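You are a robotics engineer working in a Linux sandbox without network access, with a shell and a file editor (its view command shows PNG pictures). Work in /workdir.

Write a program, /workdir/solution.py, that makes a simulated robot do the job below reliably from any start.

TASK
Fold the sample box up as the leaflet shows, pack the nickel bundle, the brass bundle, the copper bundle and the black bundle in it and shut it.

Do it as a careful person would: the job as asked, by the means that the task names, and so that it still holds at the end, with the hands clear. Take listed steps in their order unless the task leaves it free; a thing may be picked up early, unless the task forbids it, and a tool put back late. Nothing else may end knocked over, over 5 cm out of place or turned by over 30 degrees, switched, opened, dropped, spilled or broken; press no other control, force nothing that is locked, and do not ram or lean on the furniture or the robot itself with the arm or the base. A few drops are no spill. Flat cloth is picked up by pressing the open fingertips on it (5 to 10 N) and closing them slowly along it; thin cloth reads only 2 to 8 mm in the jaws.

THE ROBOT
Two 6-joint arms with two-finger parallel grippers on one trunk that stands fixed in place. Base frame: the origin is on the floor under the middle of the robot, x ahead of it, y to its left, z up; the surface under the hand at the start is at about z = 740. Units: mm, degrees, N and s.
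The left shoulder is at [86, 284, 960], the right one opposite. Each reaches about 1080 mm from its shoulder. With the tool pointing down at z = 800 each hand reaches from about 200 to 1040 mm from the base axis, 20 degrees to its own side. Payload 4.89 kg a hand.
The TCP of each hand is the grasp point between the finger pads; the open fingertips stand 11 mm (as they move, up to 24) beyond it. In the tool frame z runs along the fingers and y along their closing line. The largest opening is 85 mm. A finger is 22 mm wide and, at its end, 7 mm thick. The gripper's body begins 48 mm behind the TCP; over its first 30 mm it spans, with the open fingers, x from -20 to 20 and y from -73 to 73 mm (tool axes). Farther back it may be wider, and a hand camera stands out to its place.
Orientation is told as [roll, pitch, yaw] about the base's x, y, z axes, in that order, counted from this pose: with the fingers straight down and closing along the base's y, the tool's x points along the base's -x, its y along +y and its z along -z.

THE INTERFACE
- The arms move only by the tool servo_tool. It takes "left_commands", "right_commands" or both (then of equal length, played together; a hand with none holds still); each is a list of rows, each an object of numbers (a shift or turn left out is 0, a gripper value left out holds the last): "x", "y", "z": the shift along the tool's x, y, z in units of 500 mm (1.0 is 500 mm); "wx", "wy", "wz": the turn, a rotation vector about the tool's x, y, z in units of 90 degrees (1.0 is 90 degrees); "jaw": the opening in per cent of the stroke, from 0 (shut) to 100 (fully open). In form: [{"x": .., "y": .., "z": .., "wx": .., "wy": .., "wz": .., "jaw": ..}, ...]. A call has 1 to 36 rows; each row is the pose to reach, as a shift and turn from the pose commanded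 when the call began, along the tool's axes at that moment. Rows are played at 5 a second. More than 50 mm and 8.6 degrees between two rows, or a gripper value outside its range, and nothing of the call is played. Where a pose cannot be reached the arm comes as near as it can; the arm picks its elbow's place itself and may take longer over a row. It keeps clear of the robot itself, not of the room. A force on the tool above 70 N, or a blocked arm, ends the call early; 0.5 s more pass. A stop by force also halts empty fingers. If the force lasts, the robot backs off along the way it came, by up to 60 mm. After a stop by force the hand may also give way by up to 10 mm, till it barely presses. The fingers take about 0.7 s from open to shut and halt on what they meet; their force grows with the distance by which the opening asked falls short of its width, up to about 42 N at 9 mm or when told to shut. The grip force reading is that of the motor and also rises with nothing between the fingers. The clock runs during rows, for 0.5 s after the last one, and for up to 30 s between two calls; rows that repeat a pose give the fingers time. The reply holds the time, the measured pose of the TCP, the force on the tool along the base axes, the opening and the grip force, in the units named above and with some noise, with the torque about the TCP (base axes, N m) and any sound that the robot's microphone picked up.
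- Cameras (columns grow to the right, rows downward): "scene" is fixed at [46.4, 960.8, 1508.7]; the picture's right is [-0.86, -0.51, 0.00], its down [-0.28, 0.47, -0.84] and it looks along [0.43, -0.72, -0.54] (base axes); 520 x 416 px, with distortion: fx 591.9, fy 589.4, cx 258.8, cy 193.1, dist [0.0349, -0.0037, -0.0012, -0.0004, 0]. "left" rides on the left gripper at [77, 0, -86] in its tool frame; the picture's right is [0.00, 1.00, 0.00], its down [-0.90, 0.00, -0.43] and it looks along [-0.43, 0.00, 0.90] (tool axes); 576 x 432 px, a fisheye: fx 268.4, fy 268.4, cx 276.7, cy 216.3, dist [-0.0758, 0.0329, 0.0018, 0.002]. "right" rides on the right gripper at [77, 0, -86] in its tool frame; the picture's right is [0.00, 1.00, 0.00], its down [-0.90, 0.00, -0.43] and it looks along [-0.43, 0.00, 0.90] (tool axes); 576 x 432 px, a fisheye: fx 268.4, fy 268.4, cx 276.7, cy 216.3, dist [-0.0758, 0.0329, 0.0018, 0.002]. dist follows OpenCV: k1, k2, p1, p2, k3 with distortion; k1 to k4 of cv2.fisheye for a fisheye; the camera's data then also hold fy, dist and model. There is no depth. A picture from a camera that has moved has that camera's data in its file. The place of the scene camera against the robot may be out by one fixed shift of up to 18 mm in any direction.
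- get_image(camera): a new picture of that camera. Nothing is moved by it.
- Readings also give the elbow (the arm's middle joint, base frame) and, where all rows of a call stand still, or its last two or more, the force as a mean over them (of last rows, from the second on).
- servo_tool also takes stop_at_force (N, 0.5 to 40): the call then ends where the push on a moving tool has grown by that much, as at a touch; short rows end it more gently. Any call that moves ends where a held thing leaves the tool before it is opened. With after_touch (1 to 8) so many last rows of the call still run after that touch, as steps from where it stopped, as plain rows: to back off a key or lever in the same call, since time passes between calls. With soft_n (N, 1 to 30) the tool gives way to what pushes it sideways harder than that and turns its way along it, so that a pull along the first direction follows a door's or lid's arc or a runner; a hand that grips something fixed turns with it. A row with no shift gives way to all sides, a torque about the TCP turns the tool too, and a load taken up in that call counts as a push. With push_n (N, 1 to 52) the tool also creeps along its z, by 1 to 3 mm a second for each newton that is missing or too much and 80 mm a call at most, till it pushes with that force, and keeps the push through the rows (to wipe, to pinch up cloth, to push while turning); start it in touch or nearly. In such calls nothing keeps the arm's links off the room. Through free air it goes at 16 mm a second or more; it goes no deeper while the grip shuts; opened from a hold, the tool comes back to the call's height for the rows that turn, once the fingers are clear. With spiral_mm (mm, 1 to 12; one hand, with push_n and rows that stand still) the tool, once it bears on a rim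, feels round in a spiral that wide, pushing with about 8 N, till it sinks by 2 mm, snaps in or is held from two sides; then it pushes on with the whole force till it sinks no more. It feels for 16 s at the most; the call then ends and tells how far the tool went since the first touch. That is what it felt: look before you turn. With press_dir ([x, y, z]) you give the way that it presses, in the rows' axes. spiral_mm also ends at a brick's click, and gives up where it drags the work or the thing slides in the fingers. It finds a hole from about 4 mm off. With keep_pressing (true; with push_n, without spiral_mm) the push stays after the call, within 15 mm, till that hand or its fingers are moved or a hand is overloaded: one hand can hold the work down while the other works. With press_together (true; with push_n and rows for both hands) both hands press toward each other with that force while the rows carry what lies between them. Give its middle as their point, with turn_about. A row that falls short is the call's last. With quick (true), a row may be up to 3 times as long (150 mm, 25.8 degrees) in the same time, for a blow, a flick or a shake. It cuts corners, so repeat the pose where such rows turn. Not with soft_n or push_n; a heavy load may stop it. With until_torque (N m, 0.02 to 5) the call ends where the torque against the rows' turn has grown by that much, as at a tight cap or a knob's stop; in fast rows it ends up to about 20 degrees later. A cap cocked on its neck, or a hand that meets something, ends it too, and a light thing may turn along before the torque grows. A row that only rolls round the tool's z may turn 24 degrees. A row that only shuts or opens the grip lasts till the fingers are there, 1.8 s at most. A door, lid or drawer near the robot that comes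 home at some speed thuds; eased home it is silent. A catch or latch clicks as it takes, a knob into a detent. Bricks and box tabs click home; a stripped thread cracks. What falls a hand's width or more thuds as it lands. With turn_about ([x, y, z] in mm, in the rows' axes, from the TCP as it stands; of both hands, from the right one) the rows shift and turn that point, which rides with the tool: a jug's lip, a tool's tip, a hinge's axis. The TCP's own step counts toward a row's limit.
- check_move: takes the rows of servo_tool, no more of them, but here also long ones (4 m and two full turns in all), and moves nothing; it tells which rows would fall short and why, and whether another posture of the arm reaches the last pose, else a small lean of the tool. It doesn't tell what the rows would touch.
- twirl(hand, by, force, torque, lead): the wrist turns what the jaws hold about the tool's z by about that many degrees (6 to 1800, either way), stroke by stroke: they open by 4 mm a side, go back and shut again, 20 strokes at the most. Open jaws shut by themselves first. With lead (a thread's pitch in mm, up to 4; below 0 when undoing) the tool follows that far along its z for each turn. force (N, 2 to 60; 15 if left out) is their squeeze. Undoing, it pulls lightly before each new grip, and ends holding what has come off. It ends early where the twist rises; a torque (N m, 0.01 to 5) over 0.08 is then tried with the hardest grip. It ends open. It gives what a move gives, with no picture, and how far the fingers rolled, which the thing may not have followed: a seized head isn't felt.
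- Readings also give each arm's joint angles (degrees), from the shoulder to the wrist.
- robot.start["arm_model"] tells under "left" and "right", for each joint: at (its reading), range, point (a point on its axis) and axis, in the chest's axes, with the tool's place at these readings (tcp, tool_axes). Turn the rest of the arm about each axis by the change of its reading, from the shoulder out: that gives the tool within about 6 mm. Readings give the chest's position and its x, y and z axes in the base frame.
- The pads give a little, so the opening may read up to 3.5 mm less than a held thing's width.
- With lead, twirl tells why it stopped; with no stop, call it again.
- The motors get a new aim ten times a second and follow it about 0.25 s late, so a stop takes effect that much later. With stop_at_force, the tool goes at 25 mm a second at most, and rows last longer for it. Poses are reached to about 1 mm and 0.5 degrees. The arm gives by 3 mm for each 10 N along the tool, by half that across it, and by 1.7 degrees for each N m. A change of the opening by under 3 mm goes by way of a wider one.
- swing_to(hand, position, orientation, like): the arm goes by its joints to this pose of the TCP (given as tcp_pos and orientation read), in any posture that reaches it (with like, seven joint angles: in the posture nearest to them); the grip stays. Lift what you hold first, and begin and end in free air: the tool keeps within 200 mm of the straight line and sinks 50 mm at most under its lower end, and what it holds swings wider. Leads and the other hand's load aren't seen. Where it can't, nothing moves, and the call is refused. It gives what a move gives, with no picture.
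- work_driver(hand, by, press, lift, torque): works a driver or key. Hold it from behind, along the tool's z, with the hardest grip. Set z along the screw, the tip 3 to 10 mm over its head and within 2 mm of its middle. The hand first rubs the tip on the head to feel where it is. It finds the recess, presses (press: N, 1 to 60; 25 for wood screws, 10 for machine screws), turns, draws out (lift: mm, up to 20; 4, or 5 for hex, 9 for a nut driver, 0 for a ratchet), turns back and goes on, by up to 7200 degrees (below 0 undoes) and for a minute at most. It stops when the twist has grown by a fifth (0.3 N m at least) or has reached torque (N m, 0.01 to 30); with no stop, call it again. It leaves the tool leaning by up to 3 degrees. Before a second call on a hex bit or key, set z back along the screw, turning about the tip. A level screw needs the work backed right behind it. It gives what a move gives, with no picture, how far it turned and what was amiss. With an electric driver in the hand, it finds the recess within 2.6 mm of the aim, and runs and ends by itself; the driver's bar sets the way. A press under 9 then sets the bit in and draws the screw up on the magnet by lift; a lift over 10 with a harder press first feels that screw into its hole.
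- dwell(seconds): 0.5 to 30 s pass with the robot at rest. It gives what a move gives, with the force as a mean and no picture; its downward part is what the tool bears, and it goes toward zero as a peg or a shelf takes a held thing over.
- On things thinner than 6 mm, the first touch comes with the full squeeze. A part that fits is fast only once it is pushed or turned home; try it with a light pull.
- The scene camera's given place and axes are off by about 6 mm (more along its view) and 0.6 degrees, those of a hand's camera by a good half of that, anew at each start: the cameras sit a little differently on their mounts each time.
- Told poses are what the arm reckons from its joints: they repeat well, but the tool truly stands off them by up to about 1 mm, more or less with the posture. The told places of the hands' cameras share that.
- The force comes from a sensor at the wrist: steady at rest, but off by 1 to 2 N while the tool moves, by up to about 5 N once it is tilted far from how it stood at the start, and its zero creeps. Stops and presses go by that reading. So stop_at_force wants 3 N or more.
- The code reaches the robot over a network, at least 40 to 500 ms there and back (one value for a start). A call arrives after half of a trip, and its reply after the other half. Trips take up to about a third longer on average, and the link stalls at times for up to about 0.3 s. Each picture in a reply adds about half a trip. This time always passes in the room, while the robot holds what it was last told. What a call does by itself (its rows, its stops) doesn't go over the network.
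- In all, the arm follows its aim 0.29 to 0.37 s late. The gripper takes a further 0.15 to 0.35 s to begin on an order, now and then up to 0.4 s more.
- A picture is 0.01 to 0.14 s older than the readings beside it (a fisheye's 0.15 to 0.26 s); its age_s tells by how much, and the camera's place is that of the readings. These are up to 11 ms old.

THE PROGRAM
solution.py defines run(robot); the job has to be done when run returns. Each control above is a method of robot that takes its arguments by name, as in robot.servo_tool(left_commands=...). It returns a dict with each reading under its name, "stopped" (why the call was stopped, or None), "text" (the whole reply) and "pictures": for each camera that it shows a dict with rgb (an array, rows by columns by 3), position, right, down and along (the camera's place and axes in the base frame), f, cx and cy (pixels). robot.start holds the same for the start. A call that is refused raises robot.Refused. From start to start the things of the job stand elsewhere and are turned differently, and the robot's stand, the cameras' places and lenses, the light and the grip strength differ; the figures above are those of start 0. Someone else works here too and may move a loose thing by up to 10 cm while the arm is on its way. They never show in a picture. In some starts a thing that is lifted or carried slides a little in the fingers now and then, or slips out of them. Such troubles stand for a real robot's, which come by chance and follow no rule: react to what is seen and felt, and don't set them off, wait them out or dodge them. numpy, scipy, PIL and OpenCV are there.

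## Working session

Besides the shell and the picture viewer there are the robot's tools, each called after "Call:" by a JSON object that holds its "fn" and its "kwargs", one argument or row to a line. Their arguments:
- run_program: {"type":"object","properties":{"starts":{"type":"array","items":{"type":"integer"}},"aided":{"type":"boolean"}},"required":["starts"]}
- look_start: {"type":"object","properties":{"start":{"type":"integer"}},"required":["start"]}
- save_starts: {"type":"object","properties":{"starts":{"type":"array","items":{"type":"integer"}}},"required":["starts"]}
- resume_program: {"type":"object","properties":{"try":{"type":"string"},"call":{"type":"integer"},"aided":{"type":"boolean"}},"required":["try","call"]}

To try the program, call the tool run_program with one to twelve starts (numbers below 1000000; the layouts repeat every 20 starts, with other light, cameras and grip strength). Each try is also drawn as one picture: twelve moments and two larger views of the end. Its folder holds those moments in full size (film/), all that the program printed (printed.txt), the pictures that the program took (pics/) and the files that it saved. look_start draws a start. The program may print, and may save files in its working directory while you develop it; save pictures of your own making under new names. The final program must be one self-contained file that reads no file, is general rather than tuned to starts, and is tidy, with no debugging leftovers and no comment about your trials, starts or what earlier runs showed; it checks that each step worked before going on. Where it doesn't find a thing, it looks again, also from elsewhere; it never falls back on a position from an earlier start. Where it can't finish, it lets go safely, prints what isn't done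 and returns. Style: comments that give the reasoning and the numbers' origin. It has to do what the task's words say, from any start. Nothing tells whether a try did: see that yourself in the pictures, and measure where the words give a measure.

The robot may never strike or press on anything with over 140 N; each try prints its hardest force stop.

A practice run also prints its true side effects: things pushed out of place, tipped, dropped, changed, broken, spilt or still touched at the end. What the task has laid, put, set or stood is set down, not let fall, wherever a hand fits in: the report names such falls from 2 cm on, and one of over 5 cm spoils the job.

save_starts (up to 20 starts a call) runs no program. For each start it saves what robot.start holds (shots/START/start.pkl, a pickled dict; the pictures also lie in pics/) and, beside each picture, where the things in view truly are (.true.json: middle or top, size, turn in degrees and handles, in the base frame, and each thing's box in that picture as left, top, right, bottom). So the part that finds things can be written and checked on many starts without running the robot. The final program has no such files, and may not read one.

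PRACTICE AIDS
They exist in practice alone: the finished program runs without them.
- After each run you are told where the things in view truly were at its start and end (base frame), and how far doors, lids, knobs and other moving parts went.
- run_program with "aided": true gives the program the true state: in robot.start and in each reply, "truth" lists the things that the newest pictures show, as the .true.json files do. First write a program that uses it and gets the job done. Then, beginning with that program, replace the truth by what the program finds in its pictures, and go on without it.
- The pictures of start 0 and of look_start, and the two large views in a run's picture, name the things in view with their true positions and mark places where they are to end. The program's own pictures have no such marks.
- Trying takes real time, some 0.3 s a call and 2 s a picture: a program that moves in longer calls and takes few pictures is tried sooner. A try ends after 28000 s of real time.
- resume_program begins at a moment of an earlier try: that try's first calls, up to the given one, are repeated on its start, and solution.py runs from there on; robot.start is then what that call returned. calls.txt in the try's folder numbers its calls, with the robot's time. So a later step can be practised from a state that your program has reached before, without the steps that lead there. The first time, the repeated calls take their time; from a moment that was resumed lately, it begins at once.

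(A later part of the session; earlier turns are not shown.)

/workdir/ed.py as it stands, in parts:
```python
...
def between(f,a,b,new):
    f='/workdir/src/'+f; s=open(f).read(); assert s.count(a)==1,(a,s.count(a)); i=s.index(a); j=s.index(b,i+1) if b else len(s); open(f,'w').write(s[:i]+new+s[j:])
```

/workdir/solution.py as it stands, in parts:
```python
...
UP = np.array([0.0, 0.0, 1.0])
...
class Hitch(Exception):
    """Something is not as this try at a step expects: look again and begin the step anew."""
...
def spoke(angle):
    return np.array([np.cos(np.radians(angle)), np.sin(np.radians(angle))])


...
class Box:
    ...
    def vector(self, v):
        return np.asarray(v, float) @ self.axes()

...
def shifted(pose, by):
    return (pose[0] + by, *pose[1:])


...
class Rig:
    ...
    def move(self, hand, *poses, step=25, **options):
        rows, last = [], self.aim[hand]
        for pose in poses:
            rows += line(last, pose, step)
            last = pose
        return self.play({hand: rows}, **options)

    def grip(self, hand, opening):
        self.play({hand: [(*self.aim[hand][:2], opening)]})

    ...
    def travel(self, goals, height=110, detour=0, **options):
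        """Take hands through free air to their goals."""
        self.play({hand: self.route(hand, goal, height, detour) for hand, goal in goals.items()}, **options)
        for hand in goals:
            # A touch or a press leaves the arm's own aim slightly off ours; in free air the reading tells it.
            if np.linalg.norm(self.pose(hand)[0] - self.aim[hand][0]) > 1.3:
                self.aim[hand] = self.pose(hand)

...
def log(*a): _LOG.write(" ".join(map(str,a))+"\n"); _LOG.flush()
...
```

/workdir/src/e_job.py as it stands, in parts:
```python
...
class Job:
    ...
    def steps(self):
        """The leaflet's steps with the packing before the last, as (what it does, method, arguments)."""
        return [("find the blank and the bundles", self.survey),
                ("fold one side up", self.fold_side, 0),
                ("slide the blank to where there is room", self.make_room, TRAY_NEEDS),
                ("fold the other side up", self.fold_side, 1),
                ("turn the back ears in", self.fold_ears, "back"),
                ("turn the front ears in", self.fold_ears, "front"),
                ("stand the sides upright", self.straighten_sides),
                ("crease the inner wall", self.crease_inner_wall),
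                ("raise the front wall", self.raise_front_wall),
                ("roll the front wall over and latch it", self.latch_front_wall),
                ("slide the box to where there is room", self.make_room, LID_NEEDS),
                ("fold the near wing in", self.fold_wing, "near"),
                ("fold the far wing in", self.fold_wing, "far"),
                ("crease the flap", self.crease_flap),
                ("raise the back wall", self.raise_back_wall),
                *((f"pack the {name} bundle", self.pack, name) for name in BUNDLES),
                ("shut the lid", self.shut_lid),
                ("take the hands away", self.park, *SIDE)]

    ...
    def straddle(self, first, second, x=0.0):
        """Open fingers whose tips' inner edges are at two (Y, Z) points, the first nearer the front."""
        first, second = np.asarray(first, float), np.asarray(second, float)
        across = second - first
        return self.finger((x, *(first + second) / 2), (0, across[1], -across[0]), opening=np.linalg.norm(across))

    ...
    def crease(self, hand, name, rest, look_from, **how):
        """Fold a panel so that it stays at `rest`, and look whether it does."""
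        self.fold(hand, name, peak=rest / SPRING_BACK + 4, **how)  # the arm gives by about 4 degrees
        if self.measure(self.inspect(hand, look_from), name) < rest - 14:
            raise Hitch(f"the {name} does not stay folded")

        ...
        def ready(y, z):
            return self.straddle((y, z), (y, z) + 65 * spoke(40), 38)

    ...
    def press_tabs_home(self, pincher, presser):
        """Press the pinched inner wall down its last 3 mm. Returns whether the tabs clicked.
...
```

```bash
cd /workdir; for s in 300 313; do echo "--- $s"; W=150 ./P 048/$s 9 140 | grep -E "latch_front_wall:11(6[5-9]|7[0-9])|heard|tabs_home:120[2-9]|HITCH|fit" | sed 's/latch_front_wall//; s/box=[^ ]*//; s/: the held.*//; s/^#[0-9]* [0-9]*s//' | grep -v ":1177"; done
```

```text
--- 300
 :1165  F(38.2,-125.4,105.2) F(-1,-1,-3) j64.8 |  
 :1166  F(37.4,-69.2,38.3) F(-1,-2,-3) j64.8 |  
 :1167  F(38.0,-45.5,51.1) F(-0,-5,-5) j65.1 | FRW=88 NFE=89 
 :1169  F(37.7,-54.5,40.8) F(-1,-2,-2) j38.4 | WT=4 IW=91 NS=78 FS=78 
 :1169  F(38.1,-56.4,39.1) F(0,-2,-2) j48.7 | FRW=73 WT=3 IW=92 NS=79 NFE=87 FS=80 FFE=87 STOP row 2 (right hand)
 :1169  R(-1.8,23.5,8.3) F(-4,7,33) F(37.9,-58.4,38.0) F(0,-10,-1) j45.0 | WT=-6 IW=102 FS=79 
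 :1169  F(38.1,-56.6,36.0) F(1,-5,5) j45.0 | FRW=76 WT=-4 
 :1176  F(38.1,-68.8,39.3) F(-1,-1,-3) j65.7 | FRW=51 WT=-9 IW=88 NFE=88 FFE=88  
!! HITCH the tabs did not click into their slots
  fit 0.80 [456.3 -18.9  70.1] err(0.7,-0.2,0.1)
  fit 0.94 [458.5 -21.1  70.5] err(-2.1,-1.5,0.5)
  fit 0.95 [457.6 -19.3  70.2] err(-0.7,-0.1,0.2)
 :1165  F(38.5,-124.4,106.3) F(-1,-2,-3) j65.1 |  
 :1166  F(38.7,-69.0,39.6) F(-1,-3,-3) j65.1 |  
 :1167  F(39.4,-45.8,52.0) F(-2,-4,-6) j65.7 | FRW=87 NFE=89 FFE=89 
 :1169  F(39.0,-53.9,42.0) F(-2,-2,-2) j38.1 | FRW=88 WT=-6 IW=99 NS=78 FS=78 
 :1169  F(39.1,-54.9,40.8) F(-0,-7,-0) j45.6 | FRW=78 WT=-12 IW=104 NS=79 NFE=88 FS=79 FFE=88 STOP row 2 (right hand): the he
 :1169  F(38.8,-56.1,40.2) F(2,-8,5) j45.0 | FRW=77 WT=-16 IW=111 
 :1169  F(38.9,-55.3,36.4) F(3,-2,9) j44.3 | FRW=78 WT=-10 IW=112 
 :1176  F(37.5,-67.8,39.2) F(-1,-1,-3) j65.1 | FRW=51 IW=88  
!! HITCH the tabs did not click into their slots
  fit 0.80 [457.9 -18.6  69.6] err(-0.1,-0.6,-0.4)
  fit 0.92 [459.3 -20.3  69.9] err(-2.0,-1.8,-0.1)
  fit 0.97 [458.9 -18.2  69.5] err(0.1,-0.2,-0.5)
 :1165  F(38.2,-124.9,107.1) F(-2,-2,-3) j65.1 |  
 :1166  F(38.0,-68.9,38.9) F(-1,-2,-3) j65.1 |  
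 :1167  F(38.0,-46.2,51.6) F(-2,-4,-5) j65.7 | FRW=88 NFE=89 FFE=89 
 :1169  F(37.7,-57.6,39.8) F(-2,-10,-2) j44.3 | FRW=74 WT=-19 IW=120 NFE=88  
 :1169  F(38.0,-57.1,35.7) F(-3,-6,-1) j41.5 | FRW=75 WT=-15 IW=126 NS=85 NFE=89 FS=85 FFE=90 
 :1169  F(38.0,-56.2,32.1) F(-1,-2,1) j40.9 | FRW=77 WT=-6 IW=124 NS=88 FS=88 
 :1169  F(38.0,-56.6,29.7) F(-3,4,1) j40.3 | FRW=78 WT=-4 IW=127 NS=90 FS=90 FFE=89 
 :1176  F(38.2,-69.4,39.0) F(-1,-1,-3) j65.1 | FRW=51 WT=-10 IW=88 NS=79 NFE=87 FS=79 FFE=87 
!! HITCH the tabs did not click into their slots
  fit 0.80 [458.4 -16.7  68.7] err(0.6,0.1,-0.3)
  fit 0.93 [456.  -16.7  72.8] err(-2.1,-0.1,-0.2)
  fit 0.95 [455.3 -17.8  72.8] err(-1.8,-1.4,-0.2)
  fit 0.96 [454.8 -16.5  72.4] err(-1.0,-0.2,-0.6)
 :1165  F(36.5,-125.7,106.4) F(-0,-2,-3) j65.1 |  
 :1166  F(38.3,-68.7,39.2) F(-1,-2,-3) j65.1 |  
 :1167  F(38.9,-45.6,51.7) F(-1,-5,-5) j65.7 | FRW=87 NFE=89 FFE=89  
 :1169  F(37.9,-54.2,41.1) F(-1,-1,-2) j37.5 | FRW=86 WT=-6 IW=101 NS=78 FS=78  
 :1169  F(38.3,-54.1,40.0) F(0,-1,7) j34.7 | FRW=87 WT=-5 IW=108 NS=80 NFE=91 FS=80  
 :1169  F(38.8,-54.6,35.1) F(0,-1,0) j43.1 | FRW=86 WT=-3 IW=114 NS=82 NFE=89 FS=82 STOP row 1 (right hand)
 :1169  F(38.3,-55.1,32.5) F(1,4,2) j28.5 | FRW=90 WT=-1 IW=123 NS=83 NFE=90 FS=83 FFE=90 
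 :1169  F(37.3,-57.6,29.0) F(-1,1,8) j22.9 | WT=14 IW=124 NS=84 FS=84 
 :1169  F(37.4,-58.4,26.0) F(-1,6,6) j22.0 | WT=18 IW=126 NS=85 FS=85  
 :1169  F(37.4,-60.7,22.7) F(0,7,7) j17.1 | WT=32 IW=125 NS=86 FS=86 
 :1169  F(37.2,-63.4,20.3) F(-2,7,5) j12.1 | WT=48 IW=123 NS=87 FS=87 
 :1173  F(37.2,-64.8,19.1) F(-1,4,3) j9.3 | FRW=91 WT=56 
 press_tabs_home:1202  R(-45.7,-65.7,52.8) F(-0,1,0) |  STOP row 5 (left hand): the force on the tool changed by as much as was asked
 press_tabs_home:1205  R(-46.8,-64.4,50.2) F(6,6,33) | WT=60 IW=120  
 press_tabs_home:1208  F(36.3,-66.4,18.8) F(-2,-5,12) j9.3 | FRW=90 WT=61 IW=118  
 press_tabs_home:1208  F(36.1,-66.7,18.7) F(-3,-2,0) j9.9 | WT=81 IW=100 BW=-1 NS=89 FS=89  heard: click, click
 :1179  F(36.7,-67.0,18.9) F(0,-1,-0) j25.1 | FRW=89 WT=79 
  fit 0.97 [458.7 -19.1  72.1] err(-2.0,-0.5,0.1)
--- 313
 :1165  F(38.2,-124.9,106.2) F(-1,-1,1) j65.7 |  
 :1166  F(38.2,-69.1,39.3) F(-1,-1,1) j65.7 |  
 :1167  F(37.7,-45.5,51.8) F(-2,-3,-1) j65.9 | FRW=83 
 :1169  F(38.0,-58.3,40.3) F(-2,-11,0) j45.2 | FRW=70 WT=-10 IW=110 
 :1169  F(37.8,-56.8,36.6) F(2,-4,0) j43.3 | FRW=72 WT=-5 IW=114 NS=82 NFE=93 FS=82 FFE=92 
 :1169  F(38.0,-55.8,34.7) F(0,0,5) j43.3 | FRW=74 WT=-2 NS=85 NFE=95 FS=85 FFE=95 
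 :1176  F(37.7,-69.0,39.3) F(-1,0,1) j65.7 | FRW=51 WT=-1 IW=85 NS=79 NFE=88 FS=79 FFE=88 
!! HITCH the tabs did not click into their slots
  fit 0.79 [449.8   0.2 243.4] err(-0.6,-2.7,0.4)
  fit 0.96 [448.   -0.8 243.2] err(0.5,-1.1,0.2)
  fit 0.96 [450.   -0.1 243.4] err(-0.5,-1.3,0.4)
 :1165  F(37.4,-126.2,106.2) F(-1,-1,1) j64.8 |  
 :1166  F(38.0,-69.5,38.0) F(-2,-0,1) j64.8 |  
 :1167  F(38.0,-45.6,51.3) F(-1,-4,-1) j65.7 | FRW=84 
 :1169  F(38.0,-56.9,40.2) F(-2,-7,0) j45.2 | FRW=74 WT=-8 IW=110 NFE=89 
 :1169  F(38.0,-57.0,35.2) F(-1,-6,-0) j41.6 | WT=-5 IW=120 NS=86 NFE=88 FS=86  
 :1169  F(38.0,-56.3,33.4) F(-1,-1,3) j41.2 | FRW=75 WT=-2 IW=121 NS=88 FS=88 
 :1169  F(37.8,-56.5,30.8) F(2,4,9) j40.5 | FRW=77 WT=0 IW=124 NS=90 NFE=89 FS=90 FFE=89  
 :1176  F(37.9,-69.9,38.5) F(-2,0,1) j65.7 | FRW=51 WT=-1 IW=85 NS=79 NFE=87 FS=79 FFE=87 
!! HITCH the tabs did not click into their slots
  fit 0.80 [450.1   0.5 243.4] err(-0.3,-1.9,0.4)
  fit 0.96 [448.7  -1.2 243.3] err(0.2,0.3,0.3)
  fit 0.95 [449.9   0.1 243.5] err(-0.4,-1.4,-0.5)
 :1165  F(39.3,-124.7,106.0) F(-1,-0,1) j64.8 |  
 :1166  F(37.6,-70.0,38.5) F(-1,-1,1) j64.8 |  
 :1167  F(37.9,-46.3,51.8) F(-1,-3,-2) j65.7 | FRW=84 NFE=88 FFE=88 
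 :1169  F(37.0,-58.3,39.9) F(-3,-8,0) j45.2 | FRW=71 WT=-8 IW=110 
 :1169  F(37.1,-57.0,36.1) F(-2,-5,0) j42.8 | FRW=74 WT=-6 IW=116 NS=84 NFE=93 FS=84 FFE=93 
 :1169  F(37.0,-56.8,34.0) F(-0,-1,4) j42.4 | FRW=75 WT=-2 IW=117 NS=87 NFE=94 FS=87 FFE=94 
 :1169  F(36.8,-58.6,31.1) F(-0,-1,6) j42.0 | FRW=74 WT=2 IW=120 NS=90 NFE=90 FS=90 FFE=89 
 :1176  F(37.1,-69.8,38.7) F(-1,-0,0) j65.2 | FRW=51 WT=-1 IW=85 NS=79 NFE=87 FS=79 FFE=87 
!! HITCH the tabs did not click into their slots
  fit 0.63 [450.8   0.2 243.7] err(-1.1,-1.9,-0.3)
  fit 0.63 [450.8   0.2 243.7] err(-1.1,-1.9,-0.3)
  fit 0.95 [449.4  -0.8 243.4] err(-0.2,-0.4,-0.6)
  fit 0.96 [450.7   0.3 243.7] err(-0.0,-1.5,-0.3)
 :1165  F(38.3,-124.8,105.9) F(-2,-1,1) j65.2 |  
 :1166  F(38.4,-68.7,39.5) F(-1,-0,1) j65.2 |  
 :1167  F(38.1,-45.9,51.9) F(-2,-3,-1) j65.7 | FRW=84 NFE=88 FFE=88 
 :1169  F(37.8,-54.6,41.6) F(-1,-2,2) j37.9 | FRW=85 WT=2 IW=94 NS=78 FS=78 
 :1169  F(38.0,-53.6,39.5) F(2,1,7) j34.0 | FRW=89 IW=101 NS=79 NFE=92 FS=79 FFE=92 
 :1169  F(38.1,-54.5,33.8) F(0,10,7) j39.6 | FRW=87 WT=4 IW=112 NS=82 NFE=89 FS=82 FFE=89 
 :1169  F(37.6,-56.0,29.1) F(-1,5,6) j26.0 | FRW=90 WT=11 IW=121 NS=84 NFE=90 FS=84 FFE=90 
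 :1169  F(37.6,-57.1,27.4) F(-0,10,12) j23.9 | WT=15 IW=123 
 :1169  F(37.5,-59.5,23.1) F(-1,12,7) j19.2 | WT=28 IW=125 NS=86 FS=86 
 :1169  F(37.4,-62.9,19.8) F(-1,9,3) j13.6 | WT=44 IW=124 NS=87 FS=87 
 :1173  F(37.4,-65.0,18.4) F(-1,3,-0) j9.2 | FRW=91 WT=57 IW=122 
 press_tabs_home:1202  R(-44.5,-63.4,51.9) F(0,-0,1) | IW=120 STOP row 5 (right hand): the force on the tool changed by as much as was asked
 press_tabs_home:1205  R(-44.8,-64.8,51.0) F(6,5,37) | WT=60 IW=119 
 press_tabs_home:1208  F(37.1,-65.9,16.4) F(-0,-1,7) j9.7 | FRW=90 WT=76 IW=104 BW=-1 
 press_tabs_home:1208  F(36.9,-66.1,16.4) F(-2,-1,0) j9.7 | WT=82 IW=98 NS=89 FS=89   heard: click, click
 :1179  F(37.0,-65.0,16.8) F(-1,-0,-0) j25.2 | FRW=89 WT=80  
  fit 0.96 [453.    1.9 244. ] err(-0.5,-1.2,-0.0)
```

```bash
cd /workdir; for s in 301 302; do echo "--- $s"; W=150 ./P 048/$s 9 140 | grep -E "latch_front_wall:11(6[5-9]|7[0-9])|heard|tabs_home:120[2-9]|HITCH|fit" | sed 's/latch_front_wall//; s/box=[^ ]*//; s/: the held.*//; s/^#[0-9]* [0-9]*s//' | grep -v ":1177"; done; for s in 300 313 301 302 304 307; do grep -B3 "^== step 9" runs/048_start$s/log.txt | head -3 | grep -E "fit|bend" | tr '\n' ' '; echo; done
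```

```text
--- 301
 :1165  F(38.4,-125.7,106.4) F(1,-1,-0) j65.2 |  
 :1166  F(38.0,-70.0,39.3) F(1,-2,-1) j65.2 |  
 :1167  F(38.3,-45.8,51.6) F(1,-5,-2) j65.5 | FRW=87 FFE=89 
 :1169  F(37.7,-55.0,41.5) F(1,-2,0) j37.6 | IW=88 NS=78 NFE=91 FS=78 
 :1169  F(38.5,-55.2,40.7) F(1,-3,-1) j48.4 | FRW=76 IW=86 NS=79 NFE=89 FS=79 FFE=87 STOP row 2 (right hand)
 :1169  F(38.3,-57.8,38.7) F(3,-9,3) j44.9 | FRW=74 WT=-9 IW=106 
 :1169  F(38.1,-56.9,36.9) F(5,-6,11) j44.9 | FRW=76 WT=-4 FFE=88 
 :1176  F(37.9,-69.2,38.8) F(1,-2,-1) j65.5 | FRW=51 WT=0 IW=85 
!! HITCH the tabs did not click into their slots
  fit 0.95 [ 465.4 -106.6   84.5] err(0.5,-0.6,-0.5)
  fit 0.93 [ 467.5 -106.    84.7] err(-1.5,0.1,-0.3)
  fit 0.97 [ 466.  -105.4   84.4] err(0.1,0.6,-0.6)
 :1165  F(37.8,-124.0,105.1) F(0,-2,-0) j65.5 |  
 :1166  F(37.7,-69.7,39.8) F(1,-3,-0) j65.5 |  
 :1167  F(37.0,-46.4,51.9) F(2,-5,-2) j66.0 | FRW=88 FFE=89 
 :1169  F(37.2,-55.1,41.8) F(1,-2,0) j37.9 | WT=2 IW=91 NS=78 NFE=91 FS=78  
 :1169  F(37.1,-56.0,39.5) F(1,-2,-1) j34.0 | WT=1 IW=103 NS=80 NFE=90 FS=79 STOP row 2 (right hand)
 :1169  F(37.7,-54.2,37.9) F(-1,-4,2) j34.8 | FRW=91 WT=2 IW=102 NS=79 FFE=90 
 :1169  F(38.2,-55.0,34.8) F(3,-4,10) j32.4 | FRW=90 WT=5 IW=109 NS=80 FS=80  
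 :1169  F(38.0,-57.2,32.3) F(5,-5,16) j28.3 | WT=10 IW=114 NS=82 FS=82 
 :1169  F(37.7,-58.8,29.1) F(4,-2,19) j25.2 | WT=16 IW=118 NS=83 FS=83 
 :1169  F(37.7,-60.9,26.6) F(3,-2,18) j20.4 | WT=26 IW=121 NS=85 FS=85 
 :1169  F(37.7,-63.9,22.6) F(2,-1,12) j14.8 | WT=39 IW=124 NS=86 FS=86 
 :1173  F(37.5,-66.3,20.7) F(0,-8,8) j9.6 | FRW=91 WT=53 NS=87 FS=87 
 press_tabs_home:1202  R(-44.9,-63.7,52.6) F(0,-0,1) |  STOP row 6 (left hand): the force on the tool changed by as much as was asked
 press_tabs_home:1205  R(-45.5,-64.7,51.3) F(9,1,35) | WT=59 IW=120 
 press_tabs_home:1208  F(37.1,-64.0,19.9) F(1,-2,12) j9.2 | FRW=90 WT=64 IW=115  
 press_tabs_home:1208  F(36.8,-64.0,19.7) F(-3,-1,0) j9.6 | WT=80 IW=100 BW=-1 NS=89 FS=89  heard: click, click
 :1179  F(36.9,-64.0,20.2) F(1,-1,0) j25.2 | WT=78 IW=101 
  fit 0.99 [ 467.5 -104.6   84.2] err(0.4,-0.7,0.2)
--- 302
 :1165  F(38.1,-125.5,106.6) F(-1,-1,1) j64.8 |  
 :1166  F(38.6,-69.8,39.5) F(-0,-1,1) j64.8 |  
 :1167  F(38.0,-47.0,51.8) F(-0,-3,-1) j65.2 | FRW=84 FFE=88 
 :1169  F(37.9,-55.0,41.1) F(-0,-2,1) j38.4 | FRW=85 IW=93  
 :1169  F(38.0,-54.1,40.9) F(-1,-0,8) j34.4 | FRW=88 WT=3 IW=98 NS=79 NFE=94 FS=79 FFE=92  
 :1169  F(37.4,-54.6,39.7) F(-0,-1,2) j39.6 | FRW=82 WT=5 IW=103 NS=81 NFE=88 FS=81 FFE=88 STOP row 1 (left hand)
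 :1169  F(37.2,-54.0,39.7) F(2,7,17) j43.2 | FRW=80 WT=-7 IW=114 NS=82 FS=82 
 :1176  F(38.4,-69.2,39.0) F(-0,-1,1) j65.5 | FRW=50 WT=0 IW=86 NS=78 NFE=87 FS=78 FFE=86 
!! HITCH the tabs did not click into their slots
  fit 0.82 [419.7  19.7 273.8] err(-1.8,-2.6,-0.2)
  fit 0.98 [417.7  16.2 273.5] err(0.4,0.8,-0.5)
  fit 0.99 [419.   16.8 273.8] err(-0.9,1.2,-0.2)
 :1165  F(37.9,-125.3,106.2) F(-1,-2,1) j65.5 |  
 :1166  F(38.3,-69.8,39.6) F(-1,-2,1) j65.5 |  
 :1167  F(37.4,-46.4,51.9) F(-1,-4,-1) j66.0 | FRW=88 NFE=89 FFE=89 
 :1169  F(38.0,-54.8,41.3) F(-1,-2,1) j37.9 | FRW=89 WT=2 IW=91 NS=77 NFE=91 FS=77  
 :1169  F(38.0,-55.2,39.0) F(-1,-3,3) j37.2 | FRW=87 WT=1 IW=104 NS=80 NFE=90 FS=80 FFE=90  STOP row 2 (left 
 :1169  F(38.2,-55.3,35.9) F(-0,-1,3) j34.0 | FRW=89 WT=3 IW=106 
 :1169  F(38.2,-55.8,32.3) F(-0,1,6) j31.2 | FRW=90 WT=5 IW=115 NS=82 FS=82 
 :1169  F(38.1,-57.7,30.1) F(-0,1,12) j27.1 | WT=12 IW=118 NS=83 FS=83 
 :1169  F(37.8,-60.2,28.1) F(2,0,18) j22.8 | WT=19 IW=121 NS=84 FS=84 
 :1169  F(37.9,-62.1,24.3) F(1,2,14) j18.0 | WT=30 IW=124 NS=86 FS=86 
 :1169  F(37.9,-65.2,20.7) F(0,-0,10) j12.0 | WT=48 IW=123 NS=87 FS=87 FBE=85  
 :1173  F(37.9,-66.7,19.5) F(-1,-3,9) j9.2 | FRW=91 WT=57 IW=122 
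 press_tabs_home:1202  R(-45.0,-63.8,52.2) F(-1,-1,1) | WT=59 STOP row 6 (right hand): the force on the tool changed by as much as was asked
 press_tabs_home:1205  R(-45.3,-64.6,51.1) F(10,1,39) | WT=60 IW=120 BW=-1 
 press_tabs_home:1208  F(37.4,-65.9,19.1) F(-1,-3,12) j9.2 | FRW=90 WT=62 IW=117  
 press_tabs_home:1208  F(37.0,-65.8,18.8) F(-3,-2,-0) j9.6 | WT=81 IW=99 NS=89 FS=89  black=559,-164,749  heard: click, click
 :1179  F(37.0,-65.6,19.3) F(-0,-1,0) j25.2 | FRW=89 WT=80 
  fit 0.99 [419.2  16.8 273.7] err(0.8,0.2,-0.3)
  fit 0.98 [461.7 -18.4  70.7] err(0.2,-0.5,-0.3)   bend front wall 51.0 true 50.4 
  fit 0.94 [450.    0.6 243.1] err(-0.2,-1.9,0.1)   bend front wall 52.0 true 50.6 
  fit 0.99 [ 467.  -106.2   84.7] err(-0.0,-0.2,-0.3)   bend front wall 50.0 true 50.4 
  fit 0.97 [420.3  19.3 273.9] err(-1.4,-1.2,0.9)   bend front wall 52.0 true 49.8 
  fit 0.96 [368.2 151.6 237.9] err(1.0,-0.1,-0.1)   bend front wall 54.0 true 51.5 
  fit 0.65 [468.7  39.2 276.1] err(-0.8,-1.1,0.1)   fit 0.65 [468.7  39.2 276.1] err(-0.8,-1.1,0.1)   bend front wall 70.0 true 50.1 
```

```bash
cd /workdir; cat > /tmp/e.py <<'EOF'
import sys; sys.path.insert(0,'/workdir')
from ed import *
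between('e_job.py',"        def ready(y, z):","        rig.grip(hand, 25)\n        rig.move(hand, shifted(rig.aim[hand], 90 * UP)",
'''        # One fingertip backs the front wall, the other bears on the inner wall. Listed are the backing tip's height,
        # the hand's tilt and the opening. A change of the opening can overshoot by 12 mm and let the inner wall
        # escape, so the first one pushes the front wall up with the other finger still 7 mm over the inner wall,
        # and the next waits till that has dipped by 50 degrees. From there the tip follows it 30 mm from its crease.
        squeeze = [self.straddle((-70.5, z), (-70.5, z) + opening * spoke(tilt), 38)
                   for z, tilt, opening in ((44, 50, 25), (37, 40, 25), (33, 30, 25), (30, 19, 25), (25, 7, 25),
                                            (21, 7, 19.7), (19, 4, 14.7), (18, 0, 10))]
        agape = (*squeeze[0][:2], 75)
        outside = shifted(agape, self.box.vector((0, -22, -5)))
        rig.travel({hand: shifted(outside, 25 * UP)})
        rig.move(hand, outside, agape, step=8)
        for done, pose in enumerate(squeeze, 1):
            rig.move(hand, pose, step=4)
            if rig.opening(hand) > pose[2] + 13:
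                break  # the inner wall has slipped off the fingertip and stands edgewise between the fingers
        else:
            rig.grip(hand, 0)
        # Front wall, ear and inner wall make three layers between the fingers.
        if not (6 < rig.opening(hand) < 19 and self.press_tabs_home(hand, presser)):
            rig.move(hand, *squeeze[:done][::-1], step=5)  # out as it came in, or it hooks
            rig.grip(hand, 75)
            rig.move(hand, outside, step=8)
            raise Hitch("the tabs did not click into their slots")
''')
EOF
python /tmp/e.py
cat > src/x_relatch.py <<'EOF'
_pth=Job.press_tabs_home; _N=[0]
def _press(self,*a):
    _N[0]+=1
    if _N[0]<3: log('  injected failure'); return False
    return _pth(self,*a)
Job.press_tabs_home=_press
EOF
./mk -u 10 x_relatch.py; python fake.py 2>&1 | tail -5; grep -n "def latch_front_wall" solution.py
```

```text
!! HITCH the tabs did not click into their slots
!! HITCH the tabs did not click into their slots

1152:    def latch_front_wall(self):
```

Call:
{"fn": "run_program", "kwargs": {
  "starts": [300,313,301,302,304,310],
  "aided": true
}}

```text
start 300: the program ran to its end; ended at 491 s after 219 calls; force stops 0; side effects: none; picture: runs/049_start300/film.png
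truly, at the start (base frame, mm): sample box middle [458.0, -19.0, 741.0], turned -35.0 degrees; nickel bundle middle [695.0, 134.0, 749.0], turned 13.0 degrees; sample box inside top [459.0, -18.0, 743.0], turned -35.0 degrees; brass bundle middle [644.0, 275.0, 749.0], turned -3.0 degrees; copper bundle middle [718.0, -100.0, 749.0], turned 3.0 degrees; black bundle middle [636.0, -118.0, 749.0], turned -45.0 degrees; sample box right front ear middle [484.0, -151.0, 741.0], turned to -0.0 degrees (shut 90.0, open 0.0); sample box left lid wing middle [490.0, 178.0, 741.0], turned to 0.0 degrees (shut 90.0, open 0.0); sample box right side middle [538.0, -76.0, 741.0], turned to 0.0 degrees (shut 90.0, open 0.0); sample box lid flap middle [607.0, 191.0, 741.0], turned to 0.0 degrees (shut 90.0, open 0.0); sample box lid middle [560.0, 125.0, 741.0], turned to 0.0 degrees (shut 90.0, open 0.0); sample box wall top middle [391.0, -113.0, 741.0], turned to -0.0 degrees (shut 90.0, open 0.0); sample box front wall middle [406.0, -93.0, 741.0], turned to -0.0 degrees (shut 90.0, open 0.0); sample box inner wall middle [377.0, -133.0, 741.0], turned to 0.0 degrees (shut 90.0, open 0.0); sample box left back ear middle [430.0, 111.0, 741.0], turned to 0.0 degrees (shut 90.0, open 0.0); sample box back wall middle [511.0, 55.0, 741.0], turned to -0.0 degrees (shut 90.0, open 0.0)
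truly, at the end (base frame, mm): sample box middle [464.0, -18.0, 742.0], turned -21.0 degrees; nickel bundle middle [695.0, 134.0, 749.0], turned 13.0 degrees; sample box inside top [464.0, -17.0, 743.0], turned -21.0 degrees; brass bundle middle [644.0, 275.0, 749.0], turned -3.0 degrees; copper bundle middle [718.0, -100.0, 749.0], turned 3.0 degrees; black bundle middle [636.0, -118.0, 749.0], turned -45.0 degrees; sample box right side middle [535.0, -46.0, 763.0], turned to 88.6 degrees (shut 90.0, open 0.0); sample box right back ear middle [537.0, 25.0, 764.0], turned to 87.6 degrees (shut 90.0, open 0.0); sample box wall top middle [440.0, -80.0, 785.0], turned to 78.6 degrees (shut 90.0, open 0.0); sample box inner wall middle [441.0, -76.0, 765.0], turned to 100.3 degrees (shut 90.0, open 0.0); sample box front wall middle [439.0, -83.0, 763.0], turned to 89.4 degrees (shut 90.0, open 0.0); sample box back wall middle [496.0, 66.0, 742.0], turned to -0.1 degrees (shut 90.0, open 0.0); sample box left back ear middle [438.0, 62.0, 764.0], turned to 89.1 degrees (shut 90.0, open 0.0); sample box right lid wing middle [610.0, 117.0, 742.0], turned to 0.0 degrees (shut 90.0, open 0.0); sample box left side middle [392.0, 10.0, 763.0], turned to 88.6 degrees (shut 90.0, open 0.0); sample box lid middle [527.0, 146.0, 742.0], turned to 0.0 degrees (shut 90.0, open 0.0)
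truly, parts that move: sample box right front ear turns from 90 (shut) to 0 (open) degrees: -0 at the start, -1.2 to 153 on the way, 89.5 at the end; sample box left lid wing turns from 90 (shut) to 0 (open) degrees: 0 at the start, 0 to 0 on the way, -0 at the end; sample box right side turns from 90 (shut) to 0 (open) degrees: 0 at the start, 0 to 134.8 on the way, 88.6 at the end; sample box lid flap turns from 90 (shut) to 0 (open) degrees: 0 at the start, 0 to 0 on the way, -0 at the end; sample box lid turns from 90 (shut) to 0 (open) degrees: 0 at the start, -0.2 to 0.1 on the way, 0 at the end; sample box wall top turns from 90 (shut) to 0 (open) degrees: -0 at the start, -0 to 80.5 on the way, 78.6 at the end; sample box front wall turns from 90 (shut) to 0 (open) degrees: -0 at the start, -0.1 to 91.3 on the way, 89.4 at the end; sample box inner wall turns from 90 (shut) to 0 (open) degrees: 0 at the start, 0 to 145.6 on the way, 100.3 at the end

start 313: the program ran to its end; ended at 512 s after 213 calls; force stops 0; side effects: none; picture: runs/049_start313/film.png
truly, at the start (base frame, mm): sample box middle [446.0, -1.0, 741.0], turned 153.0 degrees; nickel bundle middle [673.0, 295.0, 749.0], turned 77.0 degrees; sample box inside top [445.0, -3.0, 743.0], turned 153.0 degrees; brass bundle middle [676.0, 54.0, 749.0], turned 164.0 degrees; copper bundle middle [646.0, -51.0, 749.0], turned -164.0 degrees; black bundle middle [590.0, -180.0, 749.0], turned -20.0 degrees; sample box left lid wing middle [443.0, -201.0, 741.0], turned to 0.0 degrees (shut 90.0, open 0.0); sample box left back ear middle [492.0, -126.0, 741.0], turned to 0.0 degrees (shut 90.0, open 0.0); sample box left side middle [533.0, -46.0, 741.0], turned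 to -0.0 degrees (shut 90.0, open 0.0); sample box lid middle [366.0, -158.0, 741.0], turned to 0.0 degrees (shut 90.0, open 0.0); sample box back wall middle [405.0, -82.0, 741.0], turned to -0.0 degrees (shut 90.0, open 0.0); sample box lid flap middle [329.0, -230.0, 741.0], turned to 0.0 degrees (shut 90.0, open 0.0); sample box inner wall middle [510.0, 124.0, 741.0], turned to 0.0 degrees (shut 90.0, open 0.0); sample box wall top middle [498.0, 102.0, 741.0], turned to 0.0 degrees (shut 90.0, open 0.0); yellow cloth middle [482.0, -492.0, 756.0], its own corners [[497.0, -332.0, 741.0], [476.0, -416.0, 741.0], [385.0, -606.0, 741.0], [559.0, -498.0, 741.0]], 36% lying open; green tray middle [760.0, -410.0, 755.0], turned -90.0 degrees
truly, at the end (base frame, mm): sample box middle [424.0, 88.0, 742.0], turned 154.0 degrees; nickel bundle middle [673.0, 295.0, 749.0], turned 77.0 degrees; sample box inside top [423.0, 86.0, 743.0], turned 154.0 degrees; brass bundle middle [676.0, 54.0, 749.0], turned 164.0 degrees; copper bundle middle [646.0, -51.0, 749.0], turned -164.0 degrees; black bundle middle [590.0, -180.0, 749.0], turned -20.0 degrees; sample box left side middle [493.0, 54.0, 763.0], turned to 88.6 degrees (shut 90.0, open 0.0); sample box left back ear middle [442.0, 5.0, 764.0], turned to 88.9 degrees (shut 90.0, open 0.0); sample box wall top middle [453.0, 147.0, 785.0], turned to 79.1 degrees (shut 90.0, open 0.0); sample box inner wall middle [452.0, 144.0, 765.0], turned to 99.8 degrees (shut 90.0, open 0.0); sample box front wall middle [455.0, 150.0, 763.0], turned to 89.4 degrees (shut 90.0, open 0.0); sample box back wall middle [384.0, 6.0, 742.0], turned to -0.1 degrees (shut 90.0, open 0.0); sample box right back ear middle [348.0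, 52.0, 764.0], turned to 88.8 degrees (shut 90.0, open 0.0); sample box left lid wing middle [424.0, -112.0, 742.0], turned to 0.0 degrees (shut 90.0, open 0.0); sample box right side middle [355.0, 122.0, 763.0], turned to 88.6 degrees (shut 90.0, open 0.0); sample box lid middle [346.0, -70.0, 742.0], turned to 0.1 degrees (shut 90.0, open 0.0)
truly, parts that move: sample box left lid wing turns from 90 (shut) to 0 (open) degrees: 0 at the start, 0 to 0 on the way, 0 at the end; sample box left back ear turns from 90 (shut) to 0 (open) degrees: 0 at the start, -0.2 to 155.3 on the way, 88.9 at the end; sample box left side turns from 90 (shut) to 0 (open) degrees: -0 at the start, -0 to 134.2 on the way, 88.6 at the end; sample box lid turns from 90 (shut) to 0 (open) degrees: 0 at the start, -0.2 to 0.1 on the way, 0.1 at the end; sample box back wall turns from 90 (shut) to 0 (open) degrees: -0 at the start, -1.3 to 0.3 on the way, -0.1 at the end; sample box lid flap turns from 90 (shut) to 0 (open) degrees: 0 at the start, 0 to 0 on the way, -0 at the end; sample box inner wall turns from 90 (shut) to 0 (open) degrees: 0 at the start, 0 to 147.8 on the way, 99.8 at the end; sample box wall top turns from 90 (shut) to 0 (open) degrees: 0 at the start, 0 to 80.8 on the way, 79.1 at the end

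start 301: the program ran to its end; ended at 559 s after 224 calls; force stops 0; side effects: none; picture: runs/049_start301/film.png
truly, at the start (base frame, mm): sample box middle [464.0, -105.0, 741.0], turned -21.0 degrees; nickel bundle middle [689.0, 156.0, 749.0], turned 87.0 degrees; sample box inside top [464.0, -103.0, 743.0], turned -21.0 degrees; brass bundle middle [673.0, 67.0, 749.0], turned 37.0 degrees; copper bundle middle [654.0, -178.0, 749.0], turned 77.0 degrees; black bundle middle [631.0, -285.0, 749.0], turned -102.0 degrees; sample box right front ear middle [523.0, -226.0, 741.0], turned to -0.0 degrees (shut 90.0, open 0.0); sample box inner wall middle [414.0, -236.0, 741.0], turned to 0.0 degrees (shut 90.0, open 0.0); sample box wall top middle [423.0, -213.0, 741.0], turned to -0.0 degrees (shut 90.0, open 0.0); sample box lid flap middle [555.0, 136.0, 741.0], turned to 0.0 degrees (shut 90.0, open 0.0); sample box front wall middle [432.0, -190.0, 741.0], turned to -0.0 degrees (shut 90.0, open 0.0); yellow cloth middle [482.0, -592.0, 756.0], its own corners [[497.0, -432.0, 741.0], [476.0, -516.0, 741.0], [385.0, -706.0, 741.0], [559.0, -598.0, 741.0]], 36% lying open; sample box right lid wing middle [609.0, 31.0, 741.0], turned to 0.0 degrees (shut 90.0, open 0.0); sample box right side middle [556.0, -140.0, 741.0], turned to 0.0 degrees (shut 90.0, open 0.0); sample box lid middle [526.0, 60.0, 741.0], turned to 0.0 degrees (shut 90.0, open 0.0); green tray middle [760.0, -510.0, 755.0], turned -90.0 degrees
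truly, at the end (base frame, mm): sample box middle [468.0, -105.0, 742.0], turned -6.0 degrees; nickel bundle middle [689.0, 156.0, 749.0], turned 87.0 degrees; sample box inside top [468.0, -104.0, 743.0], turned -6.0 degrees; brass bundle middle [673.0, 67.0, 749.0], turned 37.0 degrees; copper bundle middle [654.0, -178.0, 749.0], turned 77.0 degrees; black bundle middle [631.0, -285.0, 749.0], turned -102.0 degrees; sample box right side middle [544.0, -113.0, 763.0], turned to 88.8 degrees (shut 90.0, open 0.0); sample box right back ear middle [527.0, -45.0, 763.0], turned to 89.5 degrees (shut 90.0, open 0.0); sample box wall top middle [461.0, -171.0, 785.0], turned to 79.8 degrees (shut 90.0, open 0.0); sample box inner wall middle [461.0, -167.0, 764.0], turned to 99.1 degrees (shut 90.0, open 0.0); sample box front wall middle [460.0, -174.0, 763.0], turned to 89.4 degrees (shut 90.0, open 0.0); sample box back wall middle [477.0, -15.0, 742.0], turned to -0.1 degrees (shut 90.0, open 0.0); sample box left back ear middle [422.0, -34.0, 763.0], turned to 90.1 degrees (shut 90.0, open 0.0); sample box left side middle [391.0, -97.0, 763.0], turned to 88.8 degrees (shut 90.0, open 0.0); sample box right lid wing middle [574.0, 63.0, 742.0], turned to 0.0 degrees (shut 90.0, open 0.0); sample box lid middle [486.0, 70.0, 742.0], turned to 0.1 degrees (shut 90.0, open 0.0)
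truly, parts that move: sample box right front ear turns from 90 (shut) to 0 (open) degrees: -0 at the start, -0.5 to 152.8 on the way, 89.5 at the end; sample box inner wall turns from 90 (shut) to 0 (open) degrees: 0 at the start, 0 to 149 on the way, 99.1 at the end; sample box wall top turns from 90 (shut) to 0 (open) degrees: -0 at the start, -0 to 81.7 on the way, 79.8 at the end; sample box lid flap turns from 90 (shut) to 0 (open) degrees: 0 at the start, 0 to 0 on the way, -0 at the end; sample box front wall turns from 90 (shut) to 0 (open) degrees: -0 at the start, -0.1 to 91.1 on the way, 89.4 at the end; sample box right lid wing turns from 90 (shut) to 0 (open) degrees: 0 at the start, 0 to 0 on the way, 0 at the end; sample box right side turns from 90 (shut) to 0 (open) degrees: 0 at the start, 0 to 134.4 on the way, 88.8 at the end; sample box lid turns from 90 (shut) to 0 (open) degrees: 0 at the start, -0.2 to 0.1 on the way, 0.1 at the end

start 302: the program ran to its end; ended at 516 s after 226 calls; force stops 0; side effects: none; picture: runs/049_start302/film.png
truly, at the start (base frame, mm): sample box middle [441.0, 4.0, 741.0], turned 176.0 degrees; nickel bundle middle [536.0, 225.0, 749.0], turned -155.0 degrees; sample box inside top [441.0, 3.0, 743.0], turned 176.0 degrees; brass bundle middle [590.0, 110.0, 749.0], turned -145.0 degrees; copper bundle middle [600.0, -64.0, 749.0], turned 160.0 degrees; black bundle middle [555.0, -167.0, 749.0], turned 28.0 degrees; sample box left lid wing middle [515.0, -181.0, 741.0], turned to 0.0 degrees (shut 90.0, open 0.0); sample box left back ear middle [532.0, -93.0, 741.0], turned to 0.0 degrees (shut 90.0, open 0.0); sample box lid middle [427.0, -171.0, 741.0], turned to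 0.0 degrees (shut 90.0, open 0.0); sample box lid flap middle [421.0, -252.0, 741.0], turned to 0.0 degrees (shut 90.0, open 0.0); sample box back wall middle [434.0, -86.0, 741.0], turned to -0.0 degrees (shut 90.0, open 0.0); sample box left side middle [539.0, -3.0, 741.0], turned to 0.0 degrees (shut 90.0, open 0.0); sample box right lid wing middle [339.0, -167.0, 741.0], turned to 0.0 degrees (shut 90.0, open 0.0); box leaflet middle [778.0, -35.0, 873.0], turned -88.0 degrees; sample box right back ear middle [336.0, -78.0, 741.0], turned to 0.0 degrees (shut 90.0, open 0.0); sample box right side middle [343.0, 12.0, 741.0], turned to 0.0 degrees (shut 90.0, open 0.0)
truly, at the end (base frame, mm): sample box middle [424.0, 16.0, 742.0], turned -176.0 degrees; nickel bundle middle [536.0, 225.0, 749.0], turned -155.0 degrees; sample box inside top [425.0, 14.0, 743.0], turned -176.0 degrees; brass bundle middle [590.0, 110.0, 749.0], turned -145.0 degrees; copper bundle middle [600.0, -64.0, 749.0], turned 160.0 degrees; black bundle middle [561.0, -163.0, 749.0], turned 18.0 degrees; sample box left side middle [501.0, 21.0, 763.0], turned to 89.1 degrees (shut 90.0, open 0.0); sample box left back ear middle [482.0, -48.0, 763.0], turned to 86.3 degrees (shut 90.0, open 0.0); sample box wall top middle [420.0, 81.0, 785.0], turned to 87.9 degrees (shut 90.0, open 0.0); sample box inner wall middle [420.0, 78.0, 764.0], turned to 91.1 degrees (shut 90.0, open 0.0); sample box front wall middle [419.0, 85.0, 763.0], turned to 89.3 degrees (shut 90.0, open 0.0); sample box back wall middle [431.0, -75.0, 742.0], turned to -0.0 degrees (shut 90.0, open 0.0); sample box right back ear middle [377.0, -54.0, 763.0], turned to 88.9 degrees (shut 90.0, open 0.0);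 sample box right side middle [348.0, 10.0, 763.0], turned to 89.1 degrees (shut 90.0, open 0.0); sample box left lid wing middle [525.0, -157.0, 742.0], turned to -0.0 degrees (shut 90.0, open 0.0); sample box lid middle [437.0, -160.0, 742.0], turned to 0.0 degrees (shut 90.0, open 0.0)
truly, parts that move: sample box left lid wing turns from 90 (shut) to 0 (open) degrees: 0 at the start, 0 to 0 on the way, -0 at the end; sample box left back ear turns from 90 (shut) to 0 (open) degrees: 0 at the start, -0.6 to 151.4 on the way, 86.3 at the end; sample box lid turns from 90 (shut) to 0 (open) degrees: 0 at the start, -0.3 to 0 on the way, 0 at the end; sample box lid flap turns from 90 (shut) to 0 (open) degrees: 0 at the start, 0 to 0 on the way, 0 at the end; sample box back wall turns from 90 (shut) to 0 (open) degrees: -0 at the start, -1.6 to 0.4 on the way, -0 at the end; sample box left side turns from 90 (shut) to 0 (open) degrees: 0 at the start, 0 to 134.5 on the way, 89.1 at the end; sample box right lid wing turns from 90 (shut) to 0 (open) degrees: 0 at the start, 0 to 0 on the way, 0 at the end; sample box right back ear turns from 90 (shut) to 0 (open) degrees: 0 at the start, -1.8 to 155.6 on the way, 88.9 at the end

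start 304: the program ran to its end; ended at 577 s after 222 calls; force stops 0; side effects: none; picture: runs/049_start304/film.png
truly, at the start (base frame, mm): sample box middle [363.0, 173.0, 741.0], turned 177.0 degrees; nickel bundle middle [571.0, 245.0, 749.0], turned 24.0 degrees; sample box inside top [363.0, 171.0, 743.0], turned 177.0 degrees; brass bundle middle [544.0, 133.0, 749.0], turned -30.0 degrees; copper bundle middle [531.0, -67.0, 749.0], turned -25.0 degrees; black bundle middle [585.0, -39.0, 749.0], turned -178.0 degrees; sample box left front ear middle [466.0, 260.0, 741.0], turned to -0.0 degrees (shut 90.0, open 0.0); sample box inner wall middle [371.0, 313.0, 741.0], turned to 0.0 degrees (shut 90.0, open 0.0); sample box left lid wing middle [441.0, -11.0, 741.0], turned to 0.0 degrees (shut 90.0, open 0.0); sample box wall top middle [369.0, 288.0, 741.0], turned to -0.0 degrees (shut 90.0, open 0.0); box leaflet middle [734.0, 85.0, 873.0], turned -86.0 degrees; sample box front wall middle [368.0, 264.0, 741.0], turned to -0.0 degrees (shut 90.0, open 0.0); sample box lid flap middle [349.0, -84.0, 741.0], turned to 0.0 degrees (shut 90.0, open 0.0); sample box left back ear middle [456.0, 77.0, 741.0], turned to 0.0 degrees (shut 90.0, open 0.0); sample box lid middle [353.0, -3.0, 741.0], turned to -0.0 degrees (shut 90.0, open 0.0); sample box left side middle [461.0, 167.0, 741.0], turned to 0.0 degrees (shut 90.0, open 0.0)
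truly, at the end (base frame, mm): sample box middle [370.0, 152.0, 742.0], turned 148.0 degrees; nickel bundle middle [571.0, 245.0, 749.0], turned 24.0 degrees; sample box inside top [369.0, 150.0, 743.0], turned 148.0 degrees; brass bundle middle [544.0, 133.0, 749.0], turned -30.0 degrees; copper bundle middle [531.0, -67.0, 749.0], turned -25.0 degrees; black bundle middle [585.0, -39.0, 749.0], turned -178.0 degrees; sample box left side middle [435.0, 111.0, 763.0], turned to 88.7 degrees (shut 90.0, open 0.0); sample box left back ear middle [379.0, 68.0, 763.0], turned to 89.1 degrees (shut 90.0, open 0.0); sample box wall top middle [404.0, 208.0, 785.0], turned to 78.1 degrees (shut 90.0, open 0.0); sample box inner wall middle [402.0, 204.0, 765.0], turned to 100.8 degrees (shut 90.0, open 0.0); sample box back wall middle [322.0, 75.0, 742.0], turned to -0.0 degrees (shut 90.0, open 0.0); sample box front wall middle [406.0, 210.0, 763.0], turned to 89.5 degrees (shut 90.0, open 0.0); sample box right back ear middle [290.0, 123.0, 763.0], turned to 88.4 degrees (shut 90.0, open 0.0); sample box left lid wing middle [350.0, -47.0, 742.0], turned to 0.0 degrees (shut 90.0, open 0.0); sample box right side middle [304.0, 192.0, 763.0], turned to 88.7 degrees (shut 90.0, open 0.0); sample box lid middle [276.0, 2.0, 742.0], turned to 0.0 degrees (shut 90.0, open 0.0)
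truly, parts that move: sample box left front ear turns from 90 (shut) to 0 (open) degrees: -0 at the start, -0.4 to 154.1 on the way, 89.5 at the end; sample box inner wall turns from 90 (shut) to 0 (open) degrees: 0 at the start, 0 to 144.7 on the way, 100.8 at the end; sample box left lid wing turns from 90 (shut) to 0 (open) degrees: 0 at the start, 0 to 0.1 on the way, 0 at the end; sample box wall top turns from 90 (shut) to 0 (open) degrees: -0 at the start, -0 to 79.9 on the way, 78.1 at the end; sample box front wall turns from 90 (shut) to 0 (open) degrees: -0 at the start, -0.1 to 91 on the way, 89.5 at the end; sample box lid flap turns from 90 (shut) to 0 (open) degrees: 0 at the start, 0 to 0 on the way, -0 at the end; sample box left back ear turns from 90 (shut) to 0 (open) degrees: 0 at the start, -0.3 to 154.8 on the way, 89.1 at the end; sample box lid turns from 90 (shut) to 0 (open) degrees: -0 at the start, -0.2 to 0.1 on the way, 0 at the end

start 310: the program ran to its end; ended at 554 s after 225 calls; force stops 0; side effects: none; picture: runs/049_start310/film.png
truly, at the start (base frame, mm): sample box middle [455.0, 182.0, 741.0], turned 172.0 degrees; nickel bundle middle [668.0, 4.0, 749.0], turned 179.0 degrees; sample box inside top [454.0, 181.0, 743.0], turned 172.0 degrees; brass bundle middle [632.0, 128.0, 749.0], turned -63.0 degrees; copper bundle middle [583.0, -46.0, 749.0], turned 29.0 degrees; black bundle middle [616.0, -153.0, 749.0], turned -43.0 degrees; sample box left front ear middle [565.0, 260.0, 741.0], turned to -0.0 degrees (shut 90.0, open 0.0); sample box lid flap middle [419.0, -72.0, 741.0], turned to 0.0 degrees (shut 90.0, open 0.0); sample box left lid wing middle [517.0, -7.0, 741.0],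 turned to 0.0 degrees (shut 90.0, open 0.0); sample box left side middle [552.0, 168.0, 741.0], turned to 0.0 degrees (shut 90.0, open 0.0); sample box inner wall middle [474.0, 321.0, 741.0], turned to 0.0 degrees (shut 90.0, open 0.0); sample box wall top middle [471.0, 297.0, 741.0], turned to 0.0 degrees (shut 90.0, open 0.0); sample box front wall middle [467.0, 272.0, 741.0], turned to -0.0 degrees (shut 90.0, open 0.0); sample box lid middle [430.0, 8.0, 741.0], turned to 0.0 degrees (shut 90.0, open 0.0); sample box left back ear middle [539.0, 79.0, 741.0], turned to 0.0 degrees (shut 90.0, open 0.0); sample box right front ear middle [371.0, 288.0, 741.0], turned to -0.0 degrees (shut 90.0, open 0.0)
truly, at the end (base frame, mm): sample box middle [447.0, 200.0, 742.0], turned 177.0 degrees; nickel bundle middle [668.0, 4.0, 749.0], turned 179.0 degrees; sample box inside top [447.0, 198.0, 743.0], turned 177.0 degrees; brass bundle middle [632.0, 128.0, 749.0], turned -63.0 degrees; copper bundle middle [583.0, -46.0, 749.0], turned 29.0 degrees; black bundle middle [616.0, -153.0, 749.0], turned -43.0 degrees; sample box left side middle [524.0, 196.0, 763.0], turned to 88.7 degrees (shut 90.0, open 0.0); sample box left back ear middle [496.0, 131.0, 763.0], turned to 88.1 degrees (shut 90.0, open 0.0); sample box wall top middle [451.0, 266.0, 785.0], turned to 82.5 degrees (shut 90.0, open 0.0); sample box inner wall middle [450.0, 262.0, 764.0], turned to 96.4 degrees (shut 90.0, open 0.0); sample box back wall middle [443.0, 109.0, 742.0], turned to -0.0 degrees (shut 90.0, open 0.0); sample box front wall middle [451.0, 269.0, 763.0], turned to 89.4 degrees (shut 90.0, open 0.0); sample box right back ear middle [391.0, 136.0, 763.0], turned to 88.1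 degrees (shut 90.0, open 0.0); sample box left lid wing middle [526.0, 17.0, 742.0], turned to -0.0 degrees (shut 90.0, open 0.0); sample box right side middle [370.0, 204.0, 763.0], turned to 88.7 degrees (shut 90.0, open 0.0); sample box lid middle [438.0, 24.0, 742.0], turned to 0.0 degrees (shut 90.0, open 0.0)
truly, parts that move: sample box left front ear turns from 90 (shut) to 0 (open) degrees: -0 at the start, -1 to 150.9 on the way, 89.5 at the end; sample box lid flap turns from 90 (shut) to 0 (open) degrees: 0 at the start, 0 to 0 on the way, 0 at the end; sample box left lid wing turns from 90 (shut) to 0 (open) degrees: 0 at the start, 0 to 0 on the way, -0 at the end; sample box left side turns from 90 (shut) to 0 (open) degrees: 0 at the start, 0 to 134.7 on the way, 88.7 at the end; sample box inner wall turns from 90 (shut) to 0 (open) degrees: 0 at the start, 0 to 141.7 on the way, 96.4 at the end; sample box wall top turns from 90 (shut) to 0 (open) degrees: 0 at the start, 0 to 82.8 on the way, 82.5 at the end; sample box front wall turns from 90 (shut) to 0 (open) degrees: -0 at the start, -0.1 to 91.1 on the way, 89.4 at the end; sample box lid turns from 90 (shut) to 0 (open) degrees: 0 at the start, -0.2 to 0 on the way, 0 at the end
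```

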